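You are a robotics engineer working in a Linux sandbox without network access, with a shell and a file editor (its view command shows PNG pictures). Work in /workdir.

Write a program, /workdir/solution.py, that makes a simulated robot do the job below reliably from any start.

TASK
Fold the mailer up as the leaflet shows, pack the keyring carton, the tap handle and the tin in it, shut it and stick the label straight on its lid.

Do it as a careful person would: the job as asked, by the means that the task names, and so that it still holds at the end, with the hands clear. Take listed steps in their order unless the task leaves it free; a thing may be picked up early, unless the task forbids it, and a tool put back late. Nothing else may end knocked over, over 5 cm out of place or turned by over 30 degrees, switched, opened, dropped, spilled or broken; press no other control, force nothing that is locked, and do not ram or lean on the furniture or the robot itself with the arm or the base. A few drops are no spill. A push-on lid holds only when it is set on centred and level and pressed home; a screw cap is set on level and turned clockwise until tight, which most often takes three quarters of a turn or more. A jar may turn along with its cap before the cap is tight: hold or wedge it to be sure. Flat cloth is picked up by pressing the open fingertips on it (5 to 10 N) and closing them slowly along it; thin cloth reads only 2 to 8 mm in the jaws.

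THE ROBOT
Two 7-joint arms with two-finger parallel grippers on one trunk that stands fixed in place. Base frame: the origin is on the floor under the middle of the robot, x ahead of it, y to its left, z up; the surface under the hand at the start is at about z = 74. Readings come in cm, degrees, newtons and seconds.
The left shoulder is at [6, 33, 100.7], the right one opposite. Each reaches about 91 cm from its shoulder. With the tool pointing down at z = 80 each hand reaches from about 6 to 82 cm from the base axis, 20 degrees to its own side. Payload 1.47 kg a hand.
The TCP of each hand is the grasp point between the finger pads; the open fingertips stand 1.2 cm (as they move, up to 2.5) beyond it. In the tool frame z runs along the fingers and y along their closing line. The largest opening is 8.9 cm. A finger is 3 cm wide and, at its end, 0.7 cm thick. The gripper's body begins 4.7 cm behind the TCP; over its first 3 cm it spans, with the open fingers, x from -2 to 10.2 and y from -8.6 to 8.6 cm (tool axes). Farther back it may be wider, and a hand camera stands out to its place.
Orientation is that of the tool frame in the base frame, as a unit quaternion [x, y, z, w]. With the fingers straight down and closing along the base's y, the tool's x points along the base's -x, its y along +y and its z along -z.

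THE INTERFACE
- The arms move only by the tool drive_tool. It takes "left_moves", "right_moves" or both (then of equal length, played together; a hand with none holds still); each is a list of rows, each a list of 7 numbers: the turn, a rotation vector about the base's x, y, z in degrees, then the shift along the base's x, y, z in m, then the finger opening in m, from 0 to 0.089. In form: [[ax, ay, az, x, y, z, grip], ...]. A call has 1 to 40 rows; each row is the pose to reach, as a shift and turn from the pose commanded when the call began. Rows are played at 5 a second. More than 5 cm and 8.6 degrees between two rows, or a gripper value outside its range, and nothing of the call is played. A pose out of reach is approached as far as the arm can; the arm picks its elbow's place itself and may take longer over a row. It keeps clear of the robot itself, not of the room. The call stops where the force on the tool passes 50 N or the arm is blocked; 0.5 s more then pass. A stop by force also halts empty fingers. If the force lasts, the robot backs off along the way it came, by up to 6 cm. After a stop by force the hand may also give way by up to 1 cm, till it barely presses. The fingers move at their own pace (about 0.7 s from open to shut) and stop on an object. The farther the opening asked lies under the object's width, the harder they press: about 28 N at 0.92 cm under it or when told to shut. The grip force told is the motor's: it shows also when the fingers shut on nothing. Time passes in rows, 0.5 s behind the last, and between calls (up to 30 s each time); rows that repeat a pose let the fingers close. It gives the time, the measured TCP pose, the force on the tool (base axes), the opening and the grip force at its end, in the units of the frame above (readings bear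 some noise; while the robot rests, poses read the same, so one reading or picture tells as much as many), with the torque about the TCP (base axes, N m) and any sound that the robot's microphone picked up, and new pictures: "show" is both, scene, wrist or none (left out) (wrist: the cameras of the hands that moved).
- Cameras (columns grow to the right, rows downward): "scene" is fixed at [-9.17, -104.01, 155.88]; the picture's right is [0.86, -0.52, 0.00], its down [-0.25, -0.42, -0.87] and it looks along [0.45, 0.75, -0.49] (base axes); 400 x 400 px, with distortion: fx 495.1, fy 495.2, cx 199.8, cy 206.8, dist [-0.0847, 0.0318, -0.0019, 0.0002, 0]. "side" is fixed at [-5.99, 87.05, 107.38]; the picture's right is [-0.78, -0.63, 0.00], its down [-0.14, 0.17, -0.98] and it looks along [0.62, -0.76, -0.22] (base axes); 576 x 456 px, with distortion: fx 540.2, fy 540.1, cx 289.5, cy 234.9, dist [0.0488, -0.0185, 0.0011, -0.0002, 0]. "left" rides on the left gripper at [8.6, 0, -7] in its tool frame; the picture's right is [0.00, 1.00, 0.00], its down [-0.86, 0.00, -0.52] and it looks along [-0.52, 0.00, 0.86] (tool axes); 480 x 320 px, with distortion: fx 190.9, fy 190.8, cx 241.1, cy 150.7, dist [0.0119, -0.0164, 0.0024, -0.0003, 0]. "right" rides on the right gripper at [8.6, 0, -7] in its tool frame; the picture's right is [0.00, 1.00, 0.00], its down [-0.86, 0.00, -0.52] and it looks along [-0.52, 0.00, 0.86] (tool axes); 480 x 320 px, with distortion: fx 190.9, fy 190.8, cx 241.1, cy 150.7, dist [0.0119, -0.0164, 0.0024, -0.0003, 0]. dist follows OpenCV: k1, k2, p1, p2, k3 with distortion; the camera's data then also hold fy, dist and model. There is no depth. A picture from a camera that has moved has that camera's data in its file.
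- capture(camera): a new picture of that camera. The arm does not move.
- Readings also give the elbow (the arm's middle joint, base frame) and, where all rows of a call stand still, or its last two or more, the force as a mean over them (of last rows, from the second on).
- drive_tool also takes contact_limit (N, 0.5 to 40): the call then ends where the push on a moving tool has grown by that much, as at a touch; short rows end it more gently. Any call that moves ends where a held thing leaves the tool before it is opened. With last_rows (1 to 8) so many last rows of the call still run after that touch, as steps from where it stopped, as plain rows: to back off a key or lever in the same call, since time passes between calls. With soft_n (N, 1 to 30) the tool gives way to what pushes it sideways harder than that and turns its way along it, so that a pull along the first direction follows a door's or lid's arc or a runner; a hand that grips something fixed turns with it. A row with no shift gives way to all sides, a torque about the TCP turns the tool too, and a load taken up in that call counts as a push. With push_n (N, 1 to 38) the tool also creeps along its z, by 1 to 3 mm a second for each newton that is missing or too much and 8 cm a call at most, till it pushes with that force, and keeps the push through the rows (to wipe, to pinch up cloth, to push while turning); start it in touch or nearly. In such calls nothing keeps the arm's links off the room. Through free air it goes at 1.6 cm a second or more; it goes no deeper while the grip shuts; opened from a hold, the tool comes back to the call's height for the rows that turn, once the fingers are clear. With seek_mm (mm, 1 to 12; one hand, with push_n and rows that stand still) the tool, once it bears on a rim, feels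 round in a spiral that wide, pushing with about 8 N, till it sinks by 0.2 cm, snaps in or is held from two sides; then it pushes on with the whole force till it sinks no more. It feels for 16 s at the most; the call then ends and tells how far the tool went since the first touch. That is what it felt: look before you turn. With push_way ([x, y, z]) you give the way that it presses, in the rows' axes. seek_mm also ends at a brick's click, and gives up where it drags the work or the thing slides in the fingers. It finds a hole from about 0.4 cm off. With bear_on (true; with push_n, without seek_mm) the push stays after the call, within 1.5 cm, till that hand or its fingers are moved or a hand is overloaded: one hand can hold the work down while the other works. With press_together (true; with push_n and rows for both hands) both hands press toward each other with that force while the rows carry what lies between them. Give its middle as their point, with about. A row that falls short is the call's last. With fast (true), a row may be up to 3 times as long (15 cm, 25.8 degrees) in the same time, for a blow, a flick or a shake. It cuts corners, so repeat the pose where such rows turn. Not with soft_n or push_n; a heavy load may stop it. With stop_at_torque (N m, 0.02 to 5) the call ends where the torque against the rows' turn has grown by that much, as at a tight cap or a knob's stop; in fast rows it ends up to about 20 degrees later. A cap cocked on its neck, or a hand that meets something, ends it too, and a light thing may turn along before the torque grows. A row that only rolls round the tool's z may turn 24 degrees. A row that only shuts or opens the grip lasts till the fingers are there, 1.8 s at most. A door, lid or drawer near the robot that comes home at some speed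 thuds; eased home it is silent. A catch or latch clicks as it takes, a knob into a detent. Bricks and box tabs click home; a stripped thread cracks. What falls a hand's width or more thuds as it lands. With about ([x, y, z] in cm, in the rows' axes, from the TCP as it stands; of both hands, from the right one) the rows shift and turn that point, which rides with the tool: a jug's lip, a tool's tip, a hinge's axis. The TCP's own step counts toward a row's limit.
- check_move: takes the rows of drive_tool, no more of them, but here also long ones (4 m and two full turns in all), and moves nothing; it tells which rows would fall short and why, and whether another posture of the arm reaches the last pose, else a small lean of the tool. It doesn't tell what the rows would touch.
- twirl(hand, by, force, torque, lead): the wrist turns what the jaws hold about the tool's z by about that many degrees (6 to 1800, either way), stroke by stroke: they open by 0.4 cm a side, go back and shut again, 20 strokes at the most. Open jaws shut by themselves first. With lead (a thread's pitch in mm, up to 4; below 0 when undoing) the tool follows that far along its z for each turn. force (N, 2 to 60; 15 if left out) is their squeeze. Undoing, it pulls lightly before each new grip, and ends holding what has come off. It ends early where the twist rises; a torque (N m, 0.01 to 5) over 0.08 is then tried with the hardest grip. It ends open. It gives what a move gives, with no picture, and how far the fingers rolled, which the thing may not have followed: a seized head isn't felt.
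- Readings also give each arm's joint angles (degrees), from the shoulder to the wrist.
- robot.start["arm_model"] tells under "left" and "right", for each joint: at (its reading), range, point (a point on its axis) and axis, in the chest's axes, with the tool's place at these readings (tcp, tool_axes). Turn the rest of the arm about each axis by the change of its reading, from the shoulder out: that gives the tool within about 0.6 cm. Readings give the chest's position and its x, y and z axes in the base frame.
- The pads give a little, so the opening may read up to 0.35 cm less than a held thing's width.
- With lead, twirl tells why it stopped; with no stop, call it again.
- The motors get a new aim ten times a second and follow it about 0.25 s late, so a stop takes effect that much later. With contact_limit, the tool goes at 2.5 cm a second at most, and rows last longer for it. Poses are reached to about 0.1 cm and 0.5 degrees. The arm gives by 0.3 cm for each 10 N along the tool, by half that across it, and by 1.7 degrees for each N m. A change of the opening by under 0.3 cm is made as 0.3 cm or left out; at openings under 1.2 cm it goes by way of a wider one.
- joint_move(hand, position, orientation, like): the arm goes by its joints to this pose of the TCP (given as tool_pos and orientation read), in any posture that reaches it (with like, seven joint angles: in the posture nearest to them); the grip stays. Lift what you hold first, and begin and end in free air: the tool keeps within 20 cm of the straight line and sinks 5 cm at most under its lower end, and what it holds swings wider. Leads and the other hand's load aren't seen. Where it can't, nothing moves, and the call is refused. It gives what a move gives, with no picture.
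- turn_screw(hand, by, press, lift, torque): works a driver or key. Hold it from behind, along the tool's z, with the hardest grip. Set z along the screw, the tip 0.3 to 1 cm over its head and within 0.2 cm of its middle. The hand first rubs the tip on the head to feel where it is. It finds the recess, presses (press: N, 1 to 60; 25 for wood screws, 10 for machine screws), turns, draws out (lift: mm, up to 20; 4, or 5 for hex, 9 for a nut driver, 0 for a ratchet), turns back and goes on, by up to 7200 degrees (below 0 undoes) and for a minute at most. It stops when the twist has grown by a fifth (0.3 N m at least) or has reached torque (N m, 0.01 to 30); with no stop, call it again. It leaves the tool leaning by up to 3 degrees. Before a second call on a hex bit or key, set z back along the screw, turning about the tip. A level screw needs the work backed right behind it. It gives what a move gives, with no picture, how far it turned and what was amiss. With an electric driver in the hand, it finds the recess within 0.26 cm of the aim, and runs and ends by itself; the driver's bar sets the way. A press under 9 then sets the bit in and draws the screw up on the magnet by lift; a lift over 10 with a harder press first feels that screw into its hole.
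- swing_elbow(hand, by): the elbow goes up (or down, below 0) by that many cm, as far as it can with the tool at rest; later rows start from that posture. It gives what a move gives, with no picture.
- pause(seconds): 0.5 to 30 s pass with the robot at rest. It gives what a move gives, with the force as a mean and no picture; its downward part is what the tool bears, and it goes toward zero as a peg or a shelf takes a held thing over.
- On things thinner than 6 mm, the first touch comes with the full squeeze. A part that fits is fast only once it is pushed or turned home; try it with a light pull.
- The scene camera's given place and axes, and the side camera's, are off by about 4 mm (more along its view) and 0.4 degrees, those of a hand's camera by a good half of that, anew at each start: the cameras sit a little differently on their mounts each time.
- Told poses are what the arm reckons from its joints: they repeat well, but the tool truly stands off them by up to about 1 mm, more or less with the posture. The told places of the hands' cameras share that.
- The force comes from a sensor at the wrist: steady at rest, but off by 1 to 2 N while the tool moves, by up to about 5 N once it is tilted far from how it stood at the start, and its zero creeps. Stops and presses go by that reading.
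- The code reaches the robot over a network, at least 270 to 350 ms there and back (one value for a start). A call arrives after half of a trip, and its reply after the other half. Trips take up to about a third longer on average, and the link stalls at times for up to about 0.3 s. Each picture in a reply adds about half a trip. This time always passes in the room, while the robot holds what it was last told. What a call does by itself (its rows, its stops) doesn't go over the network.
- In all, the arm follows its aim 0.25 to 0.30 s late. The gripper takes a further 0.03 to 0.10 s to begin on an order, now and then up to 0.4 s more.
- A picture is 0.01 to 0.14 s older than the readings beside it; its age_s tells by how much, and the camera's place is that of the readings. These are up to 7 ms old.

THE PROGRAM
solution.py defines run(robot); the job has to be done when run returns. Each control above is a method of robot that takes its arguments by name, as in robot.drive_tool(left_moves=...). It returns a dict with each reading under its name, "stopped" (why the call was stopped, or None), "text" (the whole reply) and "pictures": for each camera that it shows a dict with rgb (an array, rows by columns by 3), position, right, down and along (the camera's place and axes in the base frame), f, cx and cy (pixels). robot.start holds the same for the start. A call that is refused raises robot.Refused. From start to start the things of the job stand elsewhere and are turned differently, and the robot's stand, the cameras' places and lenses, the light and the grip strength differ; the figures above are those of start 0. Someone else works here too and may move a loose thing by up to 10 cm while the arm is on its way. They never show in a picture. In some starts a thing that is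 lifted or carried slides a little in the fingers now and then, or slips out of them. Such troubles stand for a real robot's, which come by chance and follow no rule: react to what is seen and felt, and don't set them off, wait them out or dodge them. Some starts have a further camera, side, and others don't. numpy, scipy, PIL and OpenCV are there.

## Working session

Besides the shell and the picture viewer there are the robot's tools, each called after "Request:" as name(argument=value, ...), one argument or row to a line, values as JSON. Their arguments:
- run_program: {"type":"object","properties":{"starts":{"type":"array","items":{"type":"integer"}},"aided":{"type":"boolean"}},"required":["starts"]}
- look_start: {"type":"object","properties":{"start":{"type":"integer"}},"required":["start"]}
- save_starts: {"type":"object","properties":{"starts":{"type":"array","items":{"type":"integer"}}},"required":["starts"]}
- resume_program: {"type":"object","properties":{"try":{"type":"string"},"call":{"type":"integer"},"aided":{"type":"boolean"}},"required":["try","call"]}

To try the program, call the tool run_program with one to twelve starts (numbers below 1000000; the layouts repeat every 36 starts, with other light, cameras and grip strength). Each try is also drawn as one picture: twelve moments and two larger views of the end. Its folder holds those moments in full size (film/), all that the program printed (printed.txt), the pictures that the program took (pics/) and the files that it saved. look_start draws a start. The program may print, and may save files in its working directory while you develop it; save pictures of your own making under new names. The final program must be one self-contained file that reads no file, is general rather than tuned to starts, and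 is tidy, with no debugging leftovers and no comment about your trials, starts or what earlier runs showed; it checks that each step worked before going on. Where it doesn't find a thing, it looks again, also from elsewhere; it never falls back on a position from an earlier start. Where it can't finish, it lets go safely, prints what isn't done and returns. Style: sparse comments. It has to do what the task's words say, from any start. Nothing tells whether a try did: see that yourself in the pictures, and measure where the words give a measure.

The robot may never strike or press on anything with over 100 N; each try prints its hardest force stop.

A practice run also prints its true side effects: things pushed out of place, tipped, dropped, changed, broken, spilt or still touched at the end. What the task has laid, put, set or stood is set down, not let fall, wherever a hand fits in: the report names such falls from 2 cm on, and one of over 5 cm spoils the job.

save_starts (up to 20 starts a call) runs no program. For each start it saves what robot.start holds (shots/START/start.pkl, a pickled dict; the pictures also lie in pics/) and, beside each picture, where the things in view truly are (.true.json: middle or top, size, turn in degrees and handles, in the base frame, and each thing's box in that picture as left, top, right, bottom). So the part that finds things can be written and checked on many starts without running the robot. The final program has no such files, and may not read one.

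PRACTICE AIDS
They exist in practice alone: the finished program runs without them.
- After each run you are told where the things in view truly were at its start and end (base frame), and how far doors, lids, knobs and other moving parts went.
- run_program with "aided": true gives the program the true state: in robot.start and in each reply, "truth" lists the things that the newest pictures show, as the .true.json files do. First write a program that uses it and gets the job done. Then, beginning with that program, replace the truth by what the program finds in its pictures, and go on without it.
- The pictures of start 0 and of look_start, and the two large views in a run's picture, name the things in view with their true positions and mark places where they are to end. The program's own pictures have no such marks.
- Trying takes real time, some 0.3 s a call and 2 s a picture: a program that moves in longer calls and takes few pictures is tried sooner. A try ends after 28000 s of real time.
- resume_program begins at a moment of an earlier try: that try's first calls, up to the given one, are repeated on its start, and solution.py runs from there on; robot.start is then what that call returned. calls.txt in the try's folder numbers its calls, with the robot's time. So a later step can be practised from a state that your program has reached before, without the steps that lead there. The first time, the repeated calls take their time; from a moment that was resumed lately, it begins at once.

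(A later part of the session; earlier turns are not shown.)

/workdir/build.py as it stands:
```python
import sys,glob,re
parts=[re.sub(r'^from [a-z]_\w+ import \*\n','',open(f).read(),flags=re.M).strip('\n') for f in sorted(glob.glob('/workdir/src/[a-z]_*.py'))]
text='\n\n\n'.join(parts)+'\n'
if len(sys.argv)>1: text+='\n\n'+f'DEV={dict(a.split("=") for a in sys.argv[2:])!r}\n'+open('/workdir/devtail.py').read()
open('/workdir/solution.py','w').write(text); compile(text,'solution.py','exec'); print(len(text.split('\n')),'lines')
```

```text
truly, at the start (base frame, cm): mailer middle [56.0, -13.0, 74.1], turned -102.0 degrees; keyring carton middle [74.3, 12.3, 74.8], turned -136.0 degrees; mailer inside top [56.4, -13.0, 74.3], turned -102.0 degrees; tap handle middle [55.4, 22.1, 74.9], turned -75.0 degrees; tin middle [46.3, 15.3, 74.9], turned 63.0 degrees; label middle [71.9, -47.4, 81.6], turned -51.0 degrees; mailer right wall top middle [52.6, -29.1, 74.1], turned to -0.0 degrees (shut 90.0, open 0.0); mailer right inner wall middle [51.8, -32.7, 74.1], turned to -0.0 degrees (shut 90.0, open 0.0); mailer right outer wall middle [53.4, -25.4, 74.1], turned to -0.0 degrees (shut 90.0, open 0.0); mailer right back ear middle [61.9, -25.7, 74.1], turned to 0.0 degrees (shut 90.0, open 0.0); mailer right front ear middle [45.4, -22.2, 74.1], turned to -0.0 degrees (shut 90.0, open 0.0); mailer right lid wing middle [70.3, -26.9, 74.1], turned to 0.0 degrees (shut 90.0, open 0.0); mailer back wall middle [64.4, -14.7, 74.1], turned to -0.0 degrees (shut 90.0, open 0.0); mailer front wall middle [47.7, -11.2, 74.1], turned to 0.0 degrees (shut 90.0, open 0.0); label feeder middle [76.6, -43.5, 77.7], turned -51.0 degrees; mailer left front ear middle [50.1, -0.2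, 74.1], turned to -0.0 degrees (shut 90.0, open 0.0)
truly, at the end (base frame, cm): mailer middle [54.0, 14.0, 74.1], turned -42.0 degrees; keyring carton middle [54.3, 14.6, 75.1], turned -132.0 degrees; mailer inside top [54.2, 14.3, 74.3], turned -42.0 degrees; tap handle middle [53.7, 14.0, 78.7], turned -45.0 degrees; tin middle [53.8, 14.5, 76.9], turned 107.0 degrees; label middle [55.7, 12.7, 80.9], turned -43.0 degrees; mailer left wall top middle [47.3, 20.1, 80.9], turned to 93.9 degrees (shut 90.0, open 0.0); mailer right wall top middle [60.6, 7.9, 80.9], turned to 92.1 degrees (shut 90.0, open 0.0); mailer left outer wall middle [47.1, 20.3, 77.6], turned to 89.6 degrees (shut 90.0, open 0.0); mailer left lid wing middle [48.1, 19.6, 78.2], turned to 92.2 degrees (shut 90.0, open 0.0); mailer left back ear middle [49.2, 22.2, 77.4], turned to 89.5 degrees (shut 90.0, open 0.0); mailer right front ear middle [58.7, 5.8, 77.4], turned to 89.5 degrees (shut 90.0, open 0.0); mailer left inner wall middle [47.6, 19.8, 77.6], turned to 85.5 degrees (shut 90.0, open 0.0); mailer left front ear middle [45.4, 17.9, 77.4], turned to 89.5 degrees (shut 90.0, open 0.0); mailer right lid wing middle [60.0, 8.8, 78.2], turned to 94.9 degrees (shut 90.0, open 0.0); mailer right outer wall middle [60.9, 7.7, 77.6], turned to 89.6 degrees (shut 90.0, open 0.0)
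truly, parts that move: mailer right wall top turns from 90 (shut) to 0 (open) degrees: -0 at the start, -0.9 to 109.3 on the way, 92.1 at the end; mailer right inner wall turns from 90 (shut) to 0 (open) degrees: -0 at the start, -0 to 110.1 on the way, 87.3 at the end; mailer right outer wall turns from 90 (shut) to 0 (open) degrees: -0 at the start, -1.4 to 90.4 on the way, 89.6 at the end; mailer right back ear turns from 90 (shut) to 0 (open) degrees: 0 at the start, -65.1 to 164.8 on the way, 89.5 at the end; mailer right front ear turns from 90 (shut) to 0 (open) degrees: -0 at the start, -0 to 168.8 on the way, 89.5 at the end; mailer right lid wing turns from 90 (shut) to 0 (open) degrees: 0 at the start, 0 to 170.2 on the way, 94.9 at the end; mailer back wall turns from 90 (shut) to 0 (open) degrees: -0 at the start, -0 to 158.5 on the way, 91.1 at the end; mailer front wall turns from 90 (shut) to 0 (open) degrees: 0 at the start, 0 to 133.6 on the way, 89.3 at the end
1229 The mailer is packed, shut and labelled.

start 221: the program ran to its end; ended at 1192 s after 575 calls; force stops 0; side effects: none; picture: runs/075_start221/film.png
truly, at the start (base frame, cm): mailer middle [53.9, 9.0, 74.1], turned -95.0 degrees; keyring carton middle [45.1, 40.4, 74.8], turned -98.0 degrees; mailer inside top [54.3, 9.0, 74.3], turned -95.0 degrees; tap handle middle [36.3, 26.4, 74.9], turned -68.0 degrees; tin middle [56.4, 41.8, 74.9], turned 4.0 degrees; label middle [60.4, -17.9, 81.6], turned -102.0 degrees; mailer right front ear middle [44.5, -1.5, 74.1], turned to -0.0 degrees (shut 90.0, open 0.0); mailer left inner wall middle [55.6, 29.1, 74.1], turned to -0.0 degrees (shut 90.0, open 0.0); mailer right wall top middle [52.5, -7.4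, 74.1], turned to -0.0 degrees (shut 90.0, open 0.0); mailer left wall top middle [55.3, 25.5, 74.1], turned to -0.0 degrees (shut 90.0, open 0.0); mailer right outer wall middle [52.8, -3.7, 74.1], turned to -0.0 degrees (shut 90.0, open 0.0); mailer right inner wall middle [52.1, -11.0, 74.1], turned to -0.0 degrees (shut 90.0, open 0.0); mailer front wall middle [45.4, 9.8, 74.1], turned to 0.0 degrees (shut 90.0, open 0.0); mailer left front ear middle [46.5, 21.0, 74.1], turned to -0.0 degrees (shut 90.0, open 0.0); mailer left outer wall middle [55.0, 21.7, 74.1], turned to -0.0 degrees (shut 90.0, open 0.0); leaflet middle [81.9, 43.0, 87.3], turned -81.0 degrees
truly, at the end (base frame, cm): mailer middle [43.2, 7.1, 74.1], turned -95.0 degrees; keyring carton middle [43.9, 7.0, 75.1], turned 176.0 degrees; mailer inside top [43.6, 7.1, 74.3], turned -95.0 degrees; tap handle middle [42.9, 7.2, 78.7], turned -97.0 degrees; tin middle [43.4, 7.2, 76.9], turned 7.0 degrees; label middle [43.5, 5.1, 80.9], turned -95.0 degrees; mailer right wall top middle [42.5, -1.9, 80.9], turned to 92.5 degrees (shut 90.0, open 0.0); mailer left wall top middle [44.0, 16.1, 80.9], turned to 93.5 degrees (shut 90.0, open 0.0); mailer right front ear middle [39.6, -1.6, 77.4], turned to 89.5 degrees (shut 90.0, open 0.0); mailer left front ear middle [41.1, 16.3, 77.4], turned to 89.5 degrees (shut 90.0, open 0.0); mailer right outer wall middle [42.5, -2.2, 77.6], turned to 89.6 degrees (shut 90.0, open 0.0); mailer right lid wing middle [42.8, -0.9, 78.2], turned to 93.1 degrees (shut 90.0, open 0.0); mailer right inner wall middle [42.5, -1.5, 77.6], turned to 86.9 degrees (shut 90.0, open 0.0); mailer left outer wall middle [44.0, 16.4, 77.6], turned to 89.6 degrees (shut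 90.0, open 0.0); mailer left lid wing middle [44.1, 15.2, 78.2], turned to 91.8 degrees (shut 90.0, open 0.0); mailer left inner wall middle [43.9, 15.7, 77.6], turned to 85.9 degrees (shut 90.0, open 0.0)
truly, parts that move: mailer right front ear turns from 90 (shut) to 0 (open) degrees: -0 at the start, -0 to 170.5 on the way, 89.5 at the end; mailer left inner wall turns from 90 (shut) to 0 (open) degrees: -0 at the start, -0 to 108.5 on the way, 85.9 at the end; mailer right wall top turns from 90 (shut) to 0 (open) degrees: -0 at the start, -0.9 to 104.9 on the way, 92.5 at the end; mailer left wall top turns from 90 (shut) to 0 (open) degrees: -0 at the start, -1 to 99.3 on the way, 93.5 at the end; mailer right outer wall turns from 90 (shut) to 0 (open) degrees: -0 at the start, -1.2 to 90.4 on the way, 89.6 at the end; mailer right inner wall turns from 90 (shut) to 0 (open) degrees: -0 at the start, -0 to 109.4 on the way, 86.9 at the end; mailer front wall turns from 90 (shut) to 0 (open) degrees: 0 at the start, 0 to 131.5 on the way, 89.3 at the end; mailer left front ear turns from 90 (shut) to 0 (open) degrees: -0 at the start, -0 to 168 on the way, 89.5 at the end
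1192 The mailer is packed, shut and labelled.

start 240: the program ran to its end; ended at 1056 s after 509 calls; force stops 0; side effects: none; picture: runs/075_start240/film.png
truly, at the start (base frame, cm): mailer middle [46.1, 0.5, 74.1], turned -88.0 degrees; keyring carton middle [74.3, 19.4, 74.8], turned -31.0 degrees; mailer inside top [46.5, 0.5, 74.3], turned -88.0 degrees; tap handle middle [49.0, 35.2, 74.9], turned 17.0 degrees; tin middle [56.3, 21.4, 74.9], turned 36.0 degrees; label middle [60.1, -34.8, 81.6], turned -126.0 degrees; mailer left inner wall middle [45.3, 20.6, 74.1], turned to -0.0 degrees (shut 90.0, open 0.0); mailer left wall top middle [45.4, 17.0, 74.1], turned to -0.0 degrees (shut 90.0, open 0.0); mailer left outer wall middle [45.6, 13.2, 74.1], turned to -0.0 degrees (shut 90.0, open 0.0); mailer right wall top middle [46.7, -16.0, 74.1], turned to -0.0 degrees (shut 90.0, open 0.0); mailer right inner wall middle [46.9, -19.6, 74.1], turned to -0.0 degrees (shut 90.0, open 0.0); mailer right outer wall middle [46.6, -12.2, 74.1], turned to -0.0 degrees (shut 90.0, open 0.0); mailer right front ear middle [38.1, -11.1, 74.1], turned to -0.0 degrees (shut 90.0, open 0.0); mailer left back ear middle [54.0, 12.1, 74.1], turned to 0.0 degrees (shut 90.0, open 0.0); mailer left front ear middle [37.2, 11.4, 74.1], turned to -0.0 degrees (shut 90.0, open 0.0); mailer right back ear middle [54.9, -10.4, 74.1], turned to 0.0 degrees (shut 90.0, open 0.0)
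truly, at the end (base frame, cm): mailer middle [49.1, 1.9, 74.1], turned -89.0 degrees; keyring carton middle [49.5, 2.1, 75.1], turned -179.0 degrees; mailer inside top [49.5, 1.9, 74.3], turned -89.0 degrees; tap handle middle [48.6, 2.2, 78.7], turned 95.0 degrees; tin middle [49.0, 2.3, 76.9], turned 38.0 degrees; label middle [49.3, 0.0, 80.9], turned -88.0 degrees; mailer right wall top middle [49.3, -7.1, 80.9], turned to 92.4 degrees (shut 90.0, open 0.0); mailer left wall top middle [48.9, 11.0, 80.9], turned to 92.9 degrees (shut 90.0, open 0.0); mailer right front ear middle [46.4, -7.1, 77.4], turned to 89.5 degrees (shut 90.0, open 0.0); mailer left front ear middle [46.0, 10.9, 77.4], turned to 89.5 degrees (shut 90.0, open 0.0); mailer right outer wall middle [49.3, -7.4, 77.6], turned to 89.6 degrees (shut 90.0, open 0.0); mailer right lid wing middle [49.5, -6.2, 78.2], turned to 92.3 degrees (shut 90.0, open 0.0); mailer left outer wall middle [48.9, 11.3, 77.6], turned to 89.6 degrees (shut 90.0, open 0.0); mailer left lid wing middle [49.1, 10.1, 78.2], turned to 90.9 degrees (shut 90.0, open 0.0); mailer right inner wall middle [49.3, -6.7, 77.6], turned to 86.9 degrees (shut 90.0, open 0.0); mailer left inner wall middle [48.9, 10.6, 77.6], turned to 86.5 degrees (shut 90.0, open 0.0)
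truly, parts that move: mailer left inner wall turns from 90 (shut) to 0 (open) degrees: -0 at the start, -0 to 109 on the way, 86.5 at the end; mailer left wall top turns from 90 (shut) to 0 (open) degrees: -0 at the start, -0.9 to 98.3 on the way, 92.9 at the end; mailer left outer wall turns from 90 (shut) to 0 (open) degrees: -0 at the start, -0 to 90.4 on the way, 89.6 at the end; mailer right wall top turns from 90 (shut) to 0 (open) degrees: -0 at the start, -1 to 103.5 on the way, 92.4 at the end; mailer right inner wall turns from 90 (shut) to 0 (open) degrees: -0 at the start, -0 to 108.4 on the way, 86.9 at the end; mailer right outer wall turns from 90 (shut) to 0 (open) degrees: -0 at the start, -0.7 to 90.4 on the way, 89.6 at the end; mailer right front ear turns from 90 (shut) to 0 (open) degrees: -0 at the start, -0 to 170.8 on the way, 89.5 at the end; mailer left back ear turns from 90 (shut) to 0 (open) degrees: 0 at the start, -65.8 to 163.9 on the way, 89.5 at the end
1056 The mailer is packed, shut and labelled.

start 241: the program ran to its end; ended at 1195 s after 552 calls; force stops 0; side effects: none; picture: runs/075_start241/film.png
truly, at the start (base frame, cm): mailer middle [54.2, -6.9, 74.1], turned -83.0 degrees; keyring carton middle [58.1, 32.5, 74.8], turned 125.0 degrees; mailer inside top [54.6, -6.8, 74.3], turned -83.0 degrees; tap handle middle [36.6, 16.6, 74.9], turned 168.0 degrees; tin middle [63.0, 15.9, 74.9], turned -27.0 degrees; label middle [43.0, -44.5, 81.6], turned -59.0 degrees; mailer left inner wall middle [51.6, 13.1, 74.1], turned to -0.0 degrees (shut 90.0, open 0.0); mailer left wall top middle [52.1, 9.5, 74.1], turned to -0.0 degrees (shut 90.0, open 0.0); mailer left front ear middle [44.4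, 3.3, 74.1], turned to -0.0 degrees (shut 90.0, open 0.0); mailer left outer wall middle [52.6, 5.8, 74.1], turned to -0.0 degrees (shut 90.0, open 0.0); mailer right front ear middle [47.3, -19.1, 74.1], turned to -0.0 degrees (shut 90.0, open 0.0); mailer front wall middle [45.7, -7.9, 74.1], turned to 0.0 degrees (shut 90.0, open 0.0); mailer right outer wall middle [55.8, -19.5, 74.1], turned to -0.0 degrees (shut 90.0, open 0.0); mailer right wall top middle [56.2, -23.2, 74.1], turned to -0.0 degrees (shut 90.0, open 0.0); mailer left back ear middle [61.1, 5.4, 74.1], turned to 0.0 degrees (shut 90.0, open 0.0); mailer right inner wall middle [56.7, -26.8, 74.1], turned to -0.0 degrees (shut 90.0, open 0.0)
truly, at the end (base frame, cm): mailer middle [46.9, 6.4, 74.1], turned -77.0 degrees; keyring carton middle [47.6, 6.3, 75.1], turned -167.0 degrees; mailer inside top [47.3, 6.5, 74.3], turned -77.0 degrees; tap handle middle [46.3, 6.2, 78.7], turned 106.0 degrees; tin middle [46.7, 6.1, 76.9], turned -10.0 degrees; label middle [47.9, 4.6, 80.9], turned -77.0 degrees; mailer left wall top middle [44.9, 15.2, 80.9], turned to 93.5 degrees (shut 90.0, open 0.0); mailer right wall top middle [49.0, -2.3, 80.9], turned to 93.1 degrees (shut 90.0, open 0.0); mailer left front ear middle [42.1, 14.6, 77.4], turned to 89.5 degrees (shut 90.0, open 0.0); mailer left outer wall middle [44.8, 15.6, 77.6], turned to 89.6 degrees (shut 90.0, open 0.0); mailer right front ear middle [46.1, -3.0, 77.4], turned to 89.5 degrees (shut 90.0, open 0.0); mailer left lid wing middle [45.3, 14.3, 78.2], turned to 93.2 degrees (shut 90.0, open 0.0); mailer left inner wall middle [45.0, 14.9, 77.6], turned to 85.9 degrees (shut 90.0, open 0.0); mailer right outer wall middle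 [49.1, -2.7, 77.6], turned to 89.6 degrees (shut 90.0, open 0.0); mailer right lid wing middle [49.0, -1.4, 78.2], turned to 91.9 degrees (shut 90.0, open 0.0); mailer right inner wall middle [48.9, -2.0, 77.6], turned to 86.3 degrees (shut 90.0, open 0.0)
truly, parts that move: mailer left inner wall turns from 90 (shut) to 0 (open) degrees: -0 at the start, -0 to 110 on the way, 85.9 at the end; mailer left wall top turns from 90 (shut) to 0 (open) degrees: -0 at the start, -1 to 99 on the way, 93.5 at the end; mailer left front ear turns from 90 (shut) to 0 (open) degrees: -0 at the start, -0 to 170.4 on the way, 89.5 at the end; mailer left outer wall turns from 90 (shut) to 0 (open) degrees: -0 at the start, -0.1 to 90.5 on the way, 89.6 at the end; mailer right front ear turns from 90 (shut) to 0 (open) degrees: -0 at the start, -0 to 167.8 on the way, 89.5 at the end; mailer front wall turns from 90 (shut) to 0 (open) degrees: 0 at the start, 0 to 133.5 on the way, 89.3 at the end; mailer right outer wall turns from 90 (shut) to 0 (open) degrees: -0 at the start, -0.7 to 90.4 on the way, 89.6 at the end; mailer right wall top turns from 90 (shut) to 0 (open) degrees: -0 at the start, -1 to 109.5 on the way, 93.1 at the end
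1194 The mailer is packed, shut and labelled.

start 242: the program ran to its end; ended at 1260 s after 551 calls; force stops 0; side effects: none; picture: runs/075_start242/film.png
truly, at the start (base frame, cm): mailer middle [50.4, 8.2, 74.1], turned -88.0 degrees; keyring carton middle [59.2, 46.0, 74.8], turned 84.0 degrees; mailer inside top [50.8, 8.2, 74.3], turned -88.0 degrees; tap handle middle [46.1, 39.3, 74.9], turned -48.0 degrees; tin middle [67.8, 37.1, 74.9], turned -59.0 degrees; label middle [59.9, -16.3, 81.6], turned -77.0 degrees; mailer right front ear middle [42.5, -3.4, 74.1], turned to -0.0 degrees (shut 90.0, open 0.0); mailer front wall middle [41.9, 7.9, 74.1], turned to 0.0 degrees (shut 90.0, open 0.0); mailer right outer wall middle [50.9, -4.6, 74.1], turned to -0.0 degrees (shut 90.0, open 0.0); mailer right wall top middle [51.1, -8.3, 74.1], turned to -0.0 degrees (shut 90.0, open 0.0); mailer left inner wall middle [49.7, 28.3, 74.1], turned to -0.0 degrees (shut 90.0, open 0.0); mailer right inner wall middle [51.2, -11.9, 74.1], turned to -0.0 degrees (shut 90.0, open 0.0); mailer left wall top middle [49.8, 24.7, 74.1], turned to -0.0 degrees (shut 90.0, open 0.0); mailer left front ear middle [41.6, 19.1, 74.1], turned to -0.0 degrees (shut 90.0, open 0.0); mailer right back ear middle [59.3, -2.7, 74.1], turned to 0.0 degrees (shut 90.0, open 0.0); mailer left outer wall middle [50.0, 20.9, 74.1], turned to -0.0 degrees (shut 90.0, open 0.0)
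truly, at the end (base frame, cm): mailer middle [46.8, 22.8, 74.1], turned -104.0 degrees; keyring carton middle [47.3, 22.5, 75.1], turned 165.0 degrees; mailer inside top [47.1, 22.7, 74.3], turned -104.0 degrees; tap handle middle [46.2, 23.0, 78.7], turned -108.0 degrees; tin middle [46.4, 22.8, 76.9], turned -62.0 degrees; label middle [46.4, 20.7, 80.9], turned -104.0 degrees; mailer right wall top middle [44.6, 14.1, 81.0], turned to 89.4 degrees (shut 90.0, open 0.0); mailer left wall top middle [49.0, 31.6, 80.9], turned to 93.2 degrees (shut 90.0, open 0.0); mailer right front ear middle [41.7, 14.8, 77.4], turned to 89.5 degrees (shut 90.0, open 0.0); mailer right outer wall middle [44.5, 13.7, 77.6], turned to 89.6 degrees (shut 90.0, open 0.0); mailer right lid wing middle [45.0, 14.9, 78.2], turned to 91.7 degrees (shut 90.0, open 0.0); mailer left front ear middle [46.1, 32.3, 77.4], turned to 89.5 degrees (shut 90.0, open 0.0); mailer right inner wall middle [44.7, 14.4, 77.6], turned to 90.0 degrees (shut 90.0, open 0.0); mailer left outer wall middle [49.0, 31.9, 77.6], turned to 89.6 degrees (shut 90.0, open 0.0); mailer left lid wing middle [48.9, 30.7, 78.2], turned to 90.7 degrees (shut 90.0, open 0.0); mailer left inner wall middle [48.9, 31.2, 77.6], turned to 86.2 degrees (shut 90.0, open 0.0)
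truly, parts that move: mailer right front ear turns from 90 (shut) to 0 (open) degrees: -0 at the start, -0 to 171.2 on the way, 89.5 at the end; mailer front wall turns from 90 (shut) to 0 (open) degrees: 0 at the start, 0 to 129.4 on the way, 89.3 at the end; mailer right outer wall turns from 90 (shut) to 0 (open) degrees: -0 at the start, -0.4 to 90.4 on the way, 89.6 at the end; mailer right wall top turns from 90 (shut) to 0 (open) degrees: -0 at the start, -1 to 99.1 on the way, 89.4 at the end; mailer left inner wall turns from 90 (shut) to 0 (open) degrees: -0 at the start, -0 to 108.5 on the way, 86.2 at the end; mailer right inner wall turns from 90 (shut) to 0 (open) degrees: -0 at the start, -0 to 107.9 on the way, 90 at the end; mailer left wall top turns from 90 (shut) to 0 (open) degrees: -0 at the start, -0.9 to 99.2 on the way, 93.2 at the end; mailer left front ear turns from 90 (shut) to 0 (open) degrees: -0 at the start, -0 to 171.5 on the way, 89.5 at the end
1259 The mailer is packed, shut and labelled.

start 243: the program ran to its end; ended at 1179 s after 547 calls; force stops 0; side effects: none; picture: runs/075_start243/film.png
truly, at the start (base frame, cm): mailer middle [54.0, 4.8, 74.1], turned -108.0 degrees; keyring carton middle [67.6, 44.3, 74.8], turned 149.0 degrees; mailer inside top [54.4, 4.6, 74.3], turned -108.0 degrees; tap handle middle [45.5, 28.0, 74.9], turned 1.0 degrees; tin middle [50.4, 43.6, 74.9], turned -62.0 degrees; label middle [61.0, -24.0, 81.6], turned -83.0 degrees; mailer right outer wall middle [50.2, -7.4, 74.1], turned to -0.0 degrees (shut 90.0, open 0.0); mailer right wall top middle [49.0, -10.9, 74.1], turned to -0.0 degrees (shut 90.0, open 0.0); mailer right inner wall middle [47.9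, -14.4, 74.1], turned to -0.0 degrees (shut 90.0, open 0.0); mailer right front ear middle [42.6, -3.4, 74.1], turned to -0.0 degrees (shut 90.0, open 0.0); mailer right back ear middle [58.6, -8.5, 74.1], turned to 0.0 degrees (shut 90.0, open 0.0); mailer front wall middle [45.9, 7.4, 74.1], turned to 0.0 degrees (shut 90.0, open 0.0); mailer back wall middle [62.2, 2.2, 74.1], turned to -0.0 degrees (shut 90.0, open 0.0); mailer right lid wing middle [66.9, -10.6, 74.1], turned to 0.0 degrees (shut 90.0, open 0.0); label feeder middle [67.0, -23.2, 77.7], turned -83.0 degrees; mailer lid middle [70.2, -0.4, 74.1], turned to -0.0 degrees (shut 90.0, open 0.0)
truly, at the end (base frame, cm): mailer middle [50.0, 15.7, 74.1], turned -93.0 degrees; keyring carton middle [50.6, 15.6, 75.1], turned -4.0 degrees; mailer inside top [50.4, 15.7, 74.3], turned -93.0 degrees; tap handle middle [49.5, 15.9, 78.7], turned 89.0 degrees; tin middle [49.9, 15.8, 76.9], turned -102.0 degrees; label middle [50.0, 13.7, 80.9], turned -93.0 degrees; mailer right wall top middle [49.5, 6.7, 80.9], turned to 92.2 degrees (shut 90.0, open 0.0); mailer left wall top middle [50.5, 24.7, 80.9], turned to 93.1 degrees (shut 90.0, open 0.0); mailer right front ear middle [46.5, 6.9, 77.4], turned to 89.5 degrees (shut 90.0, open 0.0); mailer left front ear middle [47.6, 24.8, 77.4], turned to 89.5 degrees (shut 90.0, open 0.0); mailer right outer wall middle [49.4, 6.3, 77.6], turned to 89.6 degrees (shut 90.0, open 0.0); mailer left outer wall middle [50.5, 25.0, 77.6], turned to 89.6 degrees (shut 90.0, open 0.0); mailer right lid wing middle [49.7, 7.6, 78.2], turned to 92.0 degrees (shut 90.0, open 0.0); mailer left lid wing middle [50.7, 23.8, 78.2], turned to 91.4 degrees (shut 90.0,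 open 0.0); mailer right inner wall middle [49.5, 7.1, 77.6], turned to 87.2 degrees (shut 90.0, open 0.0); mailer left inner wall middle [50.5, 24.3, 77.6], turned to 86.3 degrees (shut 90.0, open 0.0)
truly, parts that move: mailer right outer wall turns from 90 (shut) to 0 (open) degrees: -0 at the start, -0.9 to 90.4 on the way, 89.6 at the end; mailer right wall top turns from 90 (shut) to 0 (open) degrees: -0 at the start, -1 to 109.7 on the way, 92.2 at the end; mailer right inner wall turns from 90 (shut) to 0 (open) degrees: -0 at the start, -0 to 108.7 on the way, 87.2 at the end; mailer right front ear turns from 90 (shut) to 0 (open) degrees: -0 at the start, -0 to 172 on the way, 89.5 at the end; mailer right back ear turns from 90 (shut) to 0 (open) degrees: 0 at the start, -64.9 to 159.6 on the way, 89.5 at the end; mailer front wall turns from 90 (shut) to 0 (open) degrees: 0 at the start, 0 to 132.4 on the way, 89.3 at the end; mailer back wall turns from 90 (shut) to 0 (open) degrees: -0 at the start, -0 to 158.4 on the way, 91.1 at the end; mailer right lid wing turns from 90 (shut) to 0 (open) degrees: 0 at the start, 0 to 167 on the way, 92 at the end
1179 The mailer is packed, shut and labelled.

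start 244: the program ran to its end; ended at 1240 s after 581 calls; force stops 0; side effects: none; picture: runs/075_start244/film.png
truly, at the start (base frame, cm): mailer middle [59.1, -2.6, 74.1], turned -117.0 degrees; keyring carton middle [72.2, 29.1, 74.8], turned 124.0 degrees; mailer inside top [59.5, -2.7, 74.3], turned -117.0 degrees; tap handle middle [57.9, 24.9, 74.9], turned -131.0 degrees; tin middle [79.4, 15.1, 74.9], turned -32.0 degrees; label middle [66.1, -33.3, 81.6], turned -118.0 degrees; mailer right inner wall middle [50.0, -20.5, 74.1], turned to -0.0 degrees (shut 90.0, open 0.0); mailer right wall top middle [51.6, -17.3, 74.1], turned to -0.0 degrees (shut 90.0, open 0.0); mailer right front ear middle [46.5, -8.8, 74.1], turned to -0.0 degrees (shut 90.0, open 0.0); mailer right outer wall middle [53.3, -13.9, 74.1], turned to -0.0 degrees (shut 90.0, open 0.0); mailer right back ear middle [61.5, -16.4, 74.1], turned to 0.0 degrees (shut 90.0, open 0.0); mailer left front ear middle [56.7, 11.3, 74.1], turned to -0.0 degrees (shut 90.0, open 0.0); mailer front wall middle [51.5, 1.3, 74.1], turned to 0.0 degrees (shut 90.0, open 0.0); mailer right lid wing middle [69.3, -19.7, 74.1], turned to 0.0 degrees (shut 90.0, open 0.0); mailer back wall middle [66.7, -6.4, 74.1], turned to -0.0 degrees (shut 90.0, open 0.0)
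truly, at the end (base frame, cm): mailer middle [52.3, 11.6, 74.1], turned -82.0 degrees; keyring carton middle [53.0, 11.4, 75.1], turned 7.0 degrees; mailer inside top [52.7, 11.7, 74.3], turned -82.0 degrees; tap handle middle [51.9, 11.6, 78.7], turned -85.0 degrees; tin middle [52.1, 11.4, 76.9], turned -30.0 degrees; label middle [52.9, 9.5, 80.9], turned -82.0 degrees; mailer left wall top middle [51.1, 20.6, 80.9], turned to 93.1 degrees (shut 90.0, open 0.0); mailer right wall top middle [53.4, 2.7, 80.9], turned to 92.6 degrees (shut 90.0, open 0.0); mailer left front ear middle [48.2, 20.2, 77.4], turned to 89.5 degrees (shut 90.0, open 0.0); mailer right front ear middle [50.6, 2.3, 77.4], turned to 89.5 degrees (shut 90.0, open 0.0); mailer left outer wall middle [51.0, 20.9, 77.6], turned to 89.6 degrees (shut 90.0, open 0.0); mailer right outer wall middle [53.5, 2.3, 77.6], turned to 89.6 degrees (shut 90.0, open 0.0); mailer left lid wing middle [51.4, 19.6, 78.2], turned to 93.6 degrees (shut 90.0, open 0.0); mailer right lid wing middle [53.5, 3.7, 78.2], turned to 93.3 degrees (shut 90.0, open 0.0); mailer left inner wall middle [51.1, 20.2, 77.6], turned to 86.3 degrees (shut 90.0, open 0.0); mailer right inner wall middle [53.4, 3.0, 77.6], turned to 86.8 degrees (shut 90.0, open 0.0)
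truly, parts that move: mailer right inner wall turns from 90 (shut) to 0 (open) degrees: -0 at the start, -0 to 109 on the way, 86.8 at the end; mailer right wall top turns from 90 (shut) to 0 (open) degrees: -0 at the start, -0.8 to 109 on the way, 92.6 at the end; mailer right front ear turns from 90 (shut) to 0 (open) degrees: -0 at the start, -0 to 171 on the way, 89.5 at the end; mailer right outer wall turns from 90 (shut) to 0 (open) degrees: -0 at the start, -0.4 to 90.4 on the way, 89.6 at the end; mailer right back ear turns from 90 (shut) to 0 (open) degrees: 0 at the start, -64.6 to 160.3 on the way, 89.5 at the end; mailer left front ear turns from 90 (shut) to 0 (open) degrees: -0 at the start, -0 to 170.4 on the way, 89.5 at the end; mailer front wall turns from 90 (shut) to 0 (open) degrees: 0 at the start, 0 to 132.5 on the way, 89.3 at the end; mailer right lid wing turns from 90 (shut) to 0 (open) degrees: 0 at the start, 0 to 167.1 on the way, 93.3 at the end
1240 The mailer is packed, shut and labelled.

start 245: the program ran to its end; ended at 1213 s after 569 calls; force stops 0; side effects: none; picture: runs/075_start245/film.png
truly, at the start (base frame, cm): mailer middle [53.6, -10.1, 74.1], turned -118.0 degrees; keyring carton middle [68.6, 13.3, 74.8], turned -54.0 degrees; mailer inside top [54.0, -10.3, 74.3], turned -118.0 degrees; tap handle middle [47.3, 17.8, 74.9], turned -90.0 degrees; tin middle [61.3, 31.6, 74.9], turned 91.0 degrees; label middle [54.4, -44.3, 81.6], turned -59.0 degrees; label feeder middle [59.7, -41.2, 77.7], turned -59.0 degrees; mailer right back ear middle [55.7, -24.0, 74.1], turned to 0.0 degrees (shut 90.0, open 0.0); mailer right lid wing middle [63.5, -27.5, 74.1], turned to 0.0 degrees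 (shut 90.0, open 0.0); mailer right wall top middle [45.8, -24.7, 74.1], turned to -0.0 degrees (shut 90.0, open 0.0); mailer right inner wall middle [44.1, -27.9, 74.1], turned to -0.0 degrees (shut 90.0, open 0.0); mailer right outer wall middle [47.6, -21.4, 74.1], turned to -0.0 degrees (shut 90.0, open 0.0); mailer back wall middle [61.2, -14.2, 74.1], turned to -0.0 degrees (shut 90.0, open 0.0); mailer lid middle [68.6, -18.1, 74.1], turned to -0.0 degrees (shut 90.0, open 0.0); mailer tuck flap middle [75.6, -21.9, 74.1], turned to -0.0 degrees (shut 90.0, open 0.0); mailer right front ear middle [40.9, -16.1, 74.1], turned to -0.0 degrees (shut 90.0, open 0.0)
truly, at the end (base frame, cm): mailer middle [48.6, 3.0, 74.1], turned -77.0 degrees; keyring carton middle [49.3, 3.2, 75.1], turned -167.0 degrees; mailer inside top [49.0, 3.1, 74.3], turned -77.0 degrees; tap handle middle [48.6, 2.7, 78.7], turned -78.0 degrees; tin middle [48.6, 2.8, 76.9], turned 107.0 degrees; label middle [49.7, 1.5, 80.9], turned -76.0 degrees; mailer left wall top middle [46.6, 11.8, 80.9], turned to 92.4 degrees (shut 90.0, open 0.0); mailer right wall top middle [50.7, -5.7, 80.9], turned to 91.9 degrees (shut 90.0, open 0.0); mailer left front ear middle [43.7, 11.1, 77.4], turned to 89.4 degrees (shut 90.0, open 0.0); mailer right front ear middle [47.9, -6.4, 77.4], turned to 89.4 degrees (shut 90.0, open 0.0); mailer left outer wall middle [46.5, 12.1, 77.6], turned to 89.6 degrees (shut 90.0, open 0.0); mailer left lid wing middle [47.0, 10.9, 78.2], turned to 94.1 degrees (shut 90.0, open 0.0); mailer right outer wall middle [50.8, -6.1, 77.6], turned to 89.6 degrees (shut 90.0, open 0.0); mailer left inner wall middle [46.7, 11.4, 77.6], turned to 87.0 degrees (shut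 90.0, open 0.0); mailer right lid wing middle [50.7, -4.7, 78.2], turned to 94.8 degrees (shut 90.0, open 0.0); mailer right inner wall middle [50.6, -5.4, 77.6], turned to 87.5 degrees (shut 90.0, open 0.0)
truly, parts that move: mailer right back ear turns from 90 (shut) to 0 (open) degrees: 0 at the start, -57.6 to 165.6 on the way, 89.5 at the end; mailer right lid wing turns from 90 (shut) to 0 (open) degrees: 0 at the start, 0 to 171 on the way, 94.8 at the end; mailer right wall top turns from 90 (shut) to 0 (open) degrees: -0 at the start, -0.9 to 99.2 on the way, 91.9 at the end; mailer right inner wall turns from 90 (shut) to 0 (open) degrees: -0 at the start, -0.1 to 108.8 on the way, 87.5 at the end; mailer right outer wall turns from 90 (shut) to 0 (open) degrees: -0 at the start, -0 to 90.4 on the way, 89.6 at the end; mailer back wall turns from 90 (shut) to 0 (open) degrees: -0 at the start, -0 to 157 on the way, 91.1 at the end; mailer lid turns from 90 (shut) to 0 (open) degrees: -0 at the start, -3.4 to 91.5 on the way, 91.5 at the end; mailer tuck flap turns from 90 (shut) to 0 (open) degrees: -0 at the start, -0 to 121 on the way, 88.1 at the end
1213 The mailer is packed, shut and labelled.

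start 246: the program ran to its end; ended at 1139 s after 532 calls; force stops 0; side effects: none; picture: runs/075_start246/film.png
truly, at the start (base frame, cm): mailer middle [54.5, -2.2, 74.1], turned -116.0 degrees; keyring carton middle [62.2, 35.0, 74.8], turned 60.0 degrees; mailer inside top [54.8, -2.4, 74.3], turned -116.0 degrees; tap handle middle [45.6, 30.2, 74.9], turned -73.0 degrees; tin middle [41.7, 16.8, 74.9], turned 2.0 degrees; label middle [66.9, -35.1, 81.6], turned -98.0 degrees; mailer right front ear middle [41.9, -8.6, 74.1], turned to -0.0 degrees (shut 90.0, open 0.0); mailer right outer wall middle [48.8, -13.7, 74.1], turned to -0.0 degrees (shut 90.0, open 0.0); mailer right wall top middle [47.1, -17.0, 74.1], turned to -0.0 degrees (shut 90.0, open 0.0); mailer right inner wall middle [45.5, -20.3, 74.1], turned to -0.0 degrees (shut 90.0, open 0.0); mailer left front ear middle [51.9, 11.6, 74.1], turned to -0.0 degrees (shut 90.0, open 0.0); mailer right back ear middle [57.0, -16.1, 74.1], turned to 0.0 degrees (shut 90.0, open 0.0); mailer front wall middle [46.8, 1.6, 74.1], turned to 0.0 degrees (shut 90.0, open 0.0); mailer left inner wall middle [63.4, 15.8, 74.1], turned to -0.0 degrees (shut 90.0, open 0.0); mailer left wall top middle [61.8, 12.5, 74.1], turned to -0.0 degrees (shut 90.0, open 0.0); mailer back wall middle [62.1, -6.0, 74.1], turned to -0.0 degrees (shut 90.0, open 0.0)
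truly, at the end (base frame, cm): mailer middle [47.3, 3.3, 74.1], turned -88.0 degrees; keyring carton middle [47.8, 3.0, 75.1], turned 0.0 degrees; mailer inside top [47.7, 3.3, 74.3], turned -88.0 degrees; tap handle middle [46.5, 3.2, 78.7], turned -92.0 degrees; tin middle [46.7, 3.1, 76.9], turned 5.0 degrees; label middle [47.6, 1.1, 80.9], turned -88.0 degrees; mailer left wall top middle [47.1, 12.3, 80.9], turned to 93.3 degrees (shut 90.0, open 0.0); mailer right wall top middle [47.6, -5.7, 80.9], turned to 93.0 degrees (shut 90.0, open 0.0); mailer left front ear middle [44.2, 12.2, 77.4], turned to 89.5 degrees (shut 90.0, open 0.0); mailer right front ear middle [44.6, -5.8, 77.4], turned to 89.5 degrees (shut 90.0, open 0.0); mailer left outer wall middle [47.1, 12.6, 77.6], turned to 89.6 degrees (shut 90.0, open 0.0); mailer left lid wing middle [47.3, 11.4, 78.2], turned to 91.2 degrees (shut 90.0, open 0.0); mailer right outer wall middle [47.6, -6.1, 77.6], turned to 89.6 degrees (shut 90.0, open 0.0); mailer right lid wing middle [47.7, -4.9, 78.2], turned to 90.5 degrees (shut 90.0, open 0.0); mailer left inner wall middle [47.1, 11.9, 77.6], turned to 86.0 degrees (shut 90.0, open 0.0); mailer right inner wall middle [47.5, -5.4, 77.6], turned to 86.4 degrees (shut 90.0, open 0.0)
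truly, parts that move: mailer right front ear turns from 90 (shut) to 0 (open) degrees: -0 at the start, -0 to 172 on the way, 89.5 at the end; mailer right outer wall turns from 90 (shut) to 0 (open) degrees: -0 at the start, -0.2 to 90.4 on the way, 89.6 at the end; mailer right wall top turns from 90 (shut) to 0 (open) degrees: -0 at the start, -1.1 to 109.4 on the way, 93 at the end; mailer right inner wall turns from 90 (shut) to 0 (open) degrees: -0 at the start, -0 to 107.9 on the way, 86.4 at the end; mailer left front ear turns from 90 (shut) to 0 (open) degrees: -0 at the start, -0 to 172 on the way, 89.5 at the end; mailer right back ear turns from 90 (shut) to 0 (open) degrees: 0 at the start, -75.5 to 159.3 on the way, 89.5 at the end; mailer front wall turns from 90 (shut) to 0 (open) degrees: 0 at the start, 0 to 130.1 on the way, 89.3 at the end; mailer left inner wall turns from 90 (shut) to 0 (open) degrees: -0 at the start, -0 to 108.9 on the way, 86 at the end
1139 The mailer is packed, shut and labelled.
```

```bash
cd /workdir && mkdir -p keep/v075 && cp src/* keep/v075/ && ls runs | tail -20 && wc -l src/* && cat build.py
```

```text
cp: -r not specified; omitting directory 'src/__pycache__'
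```

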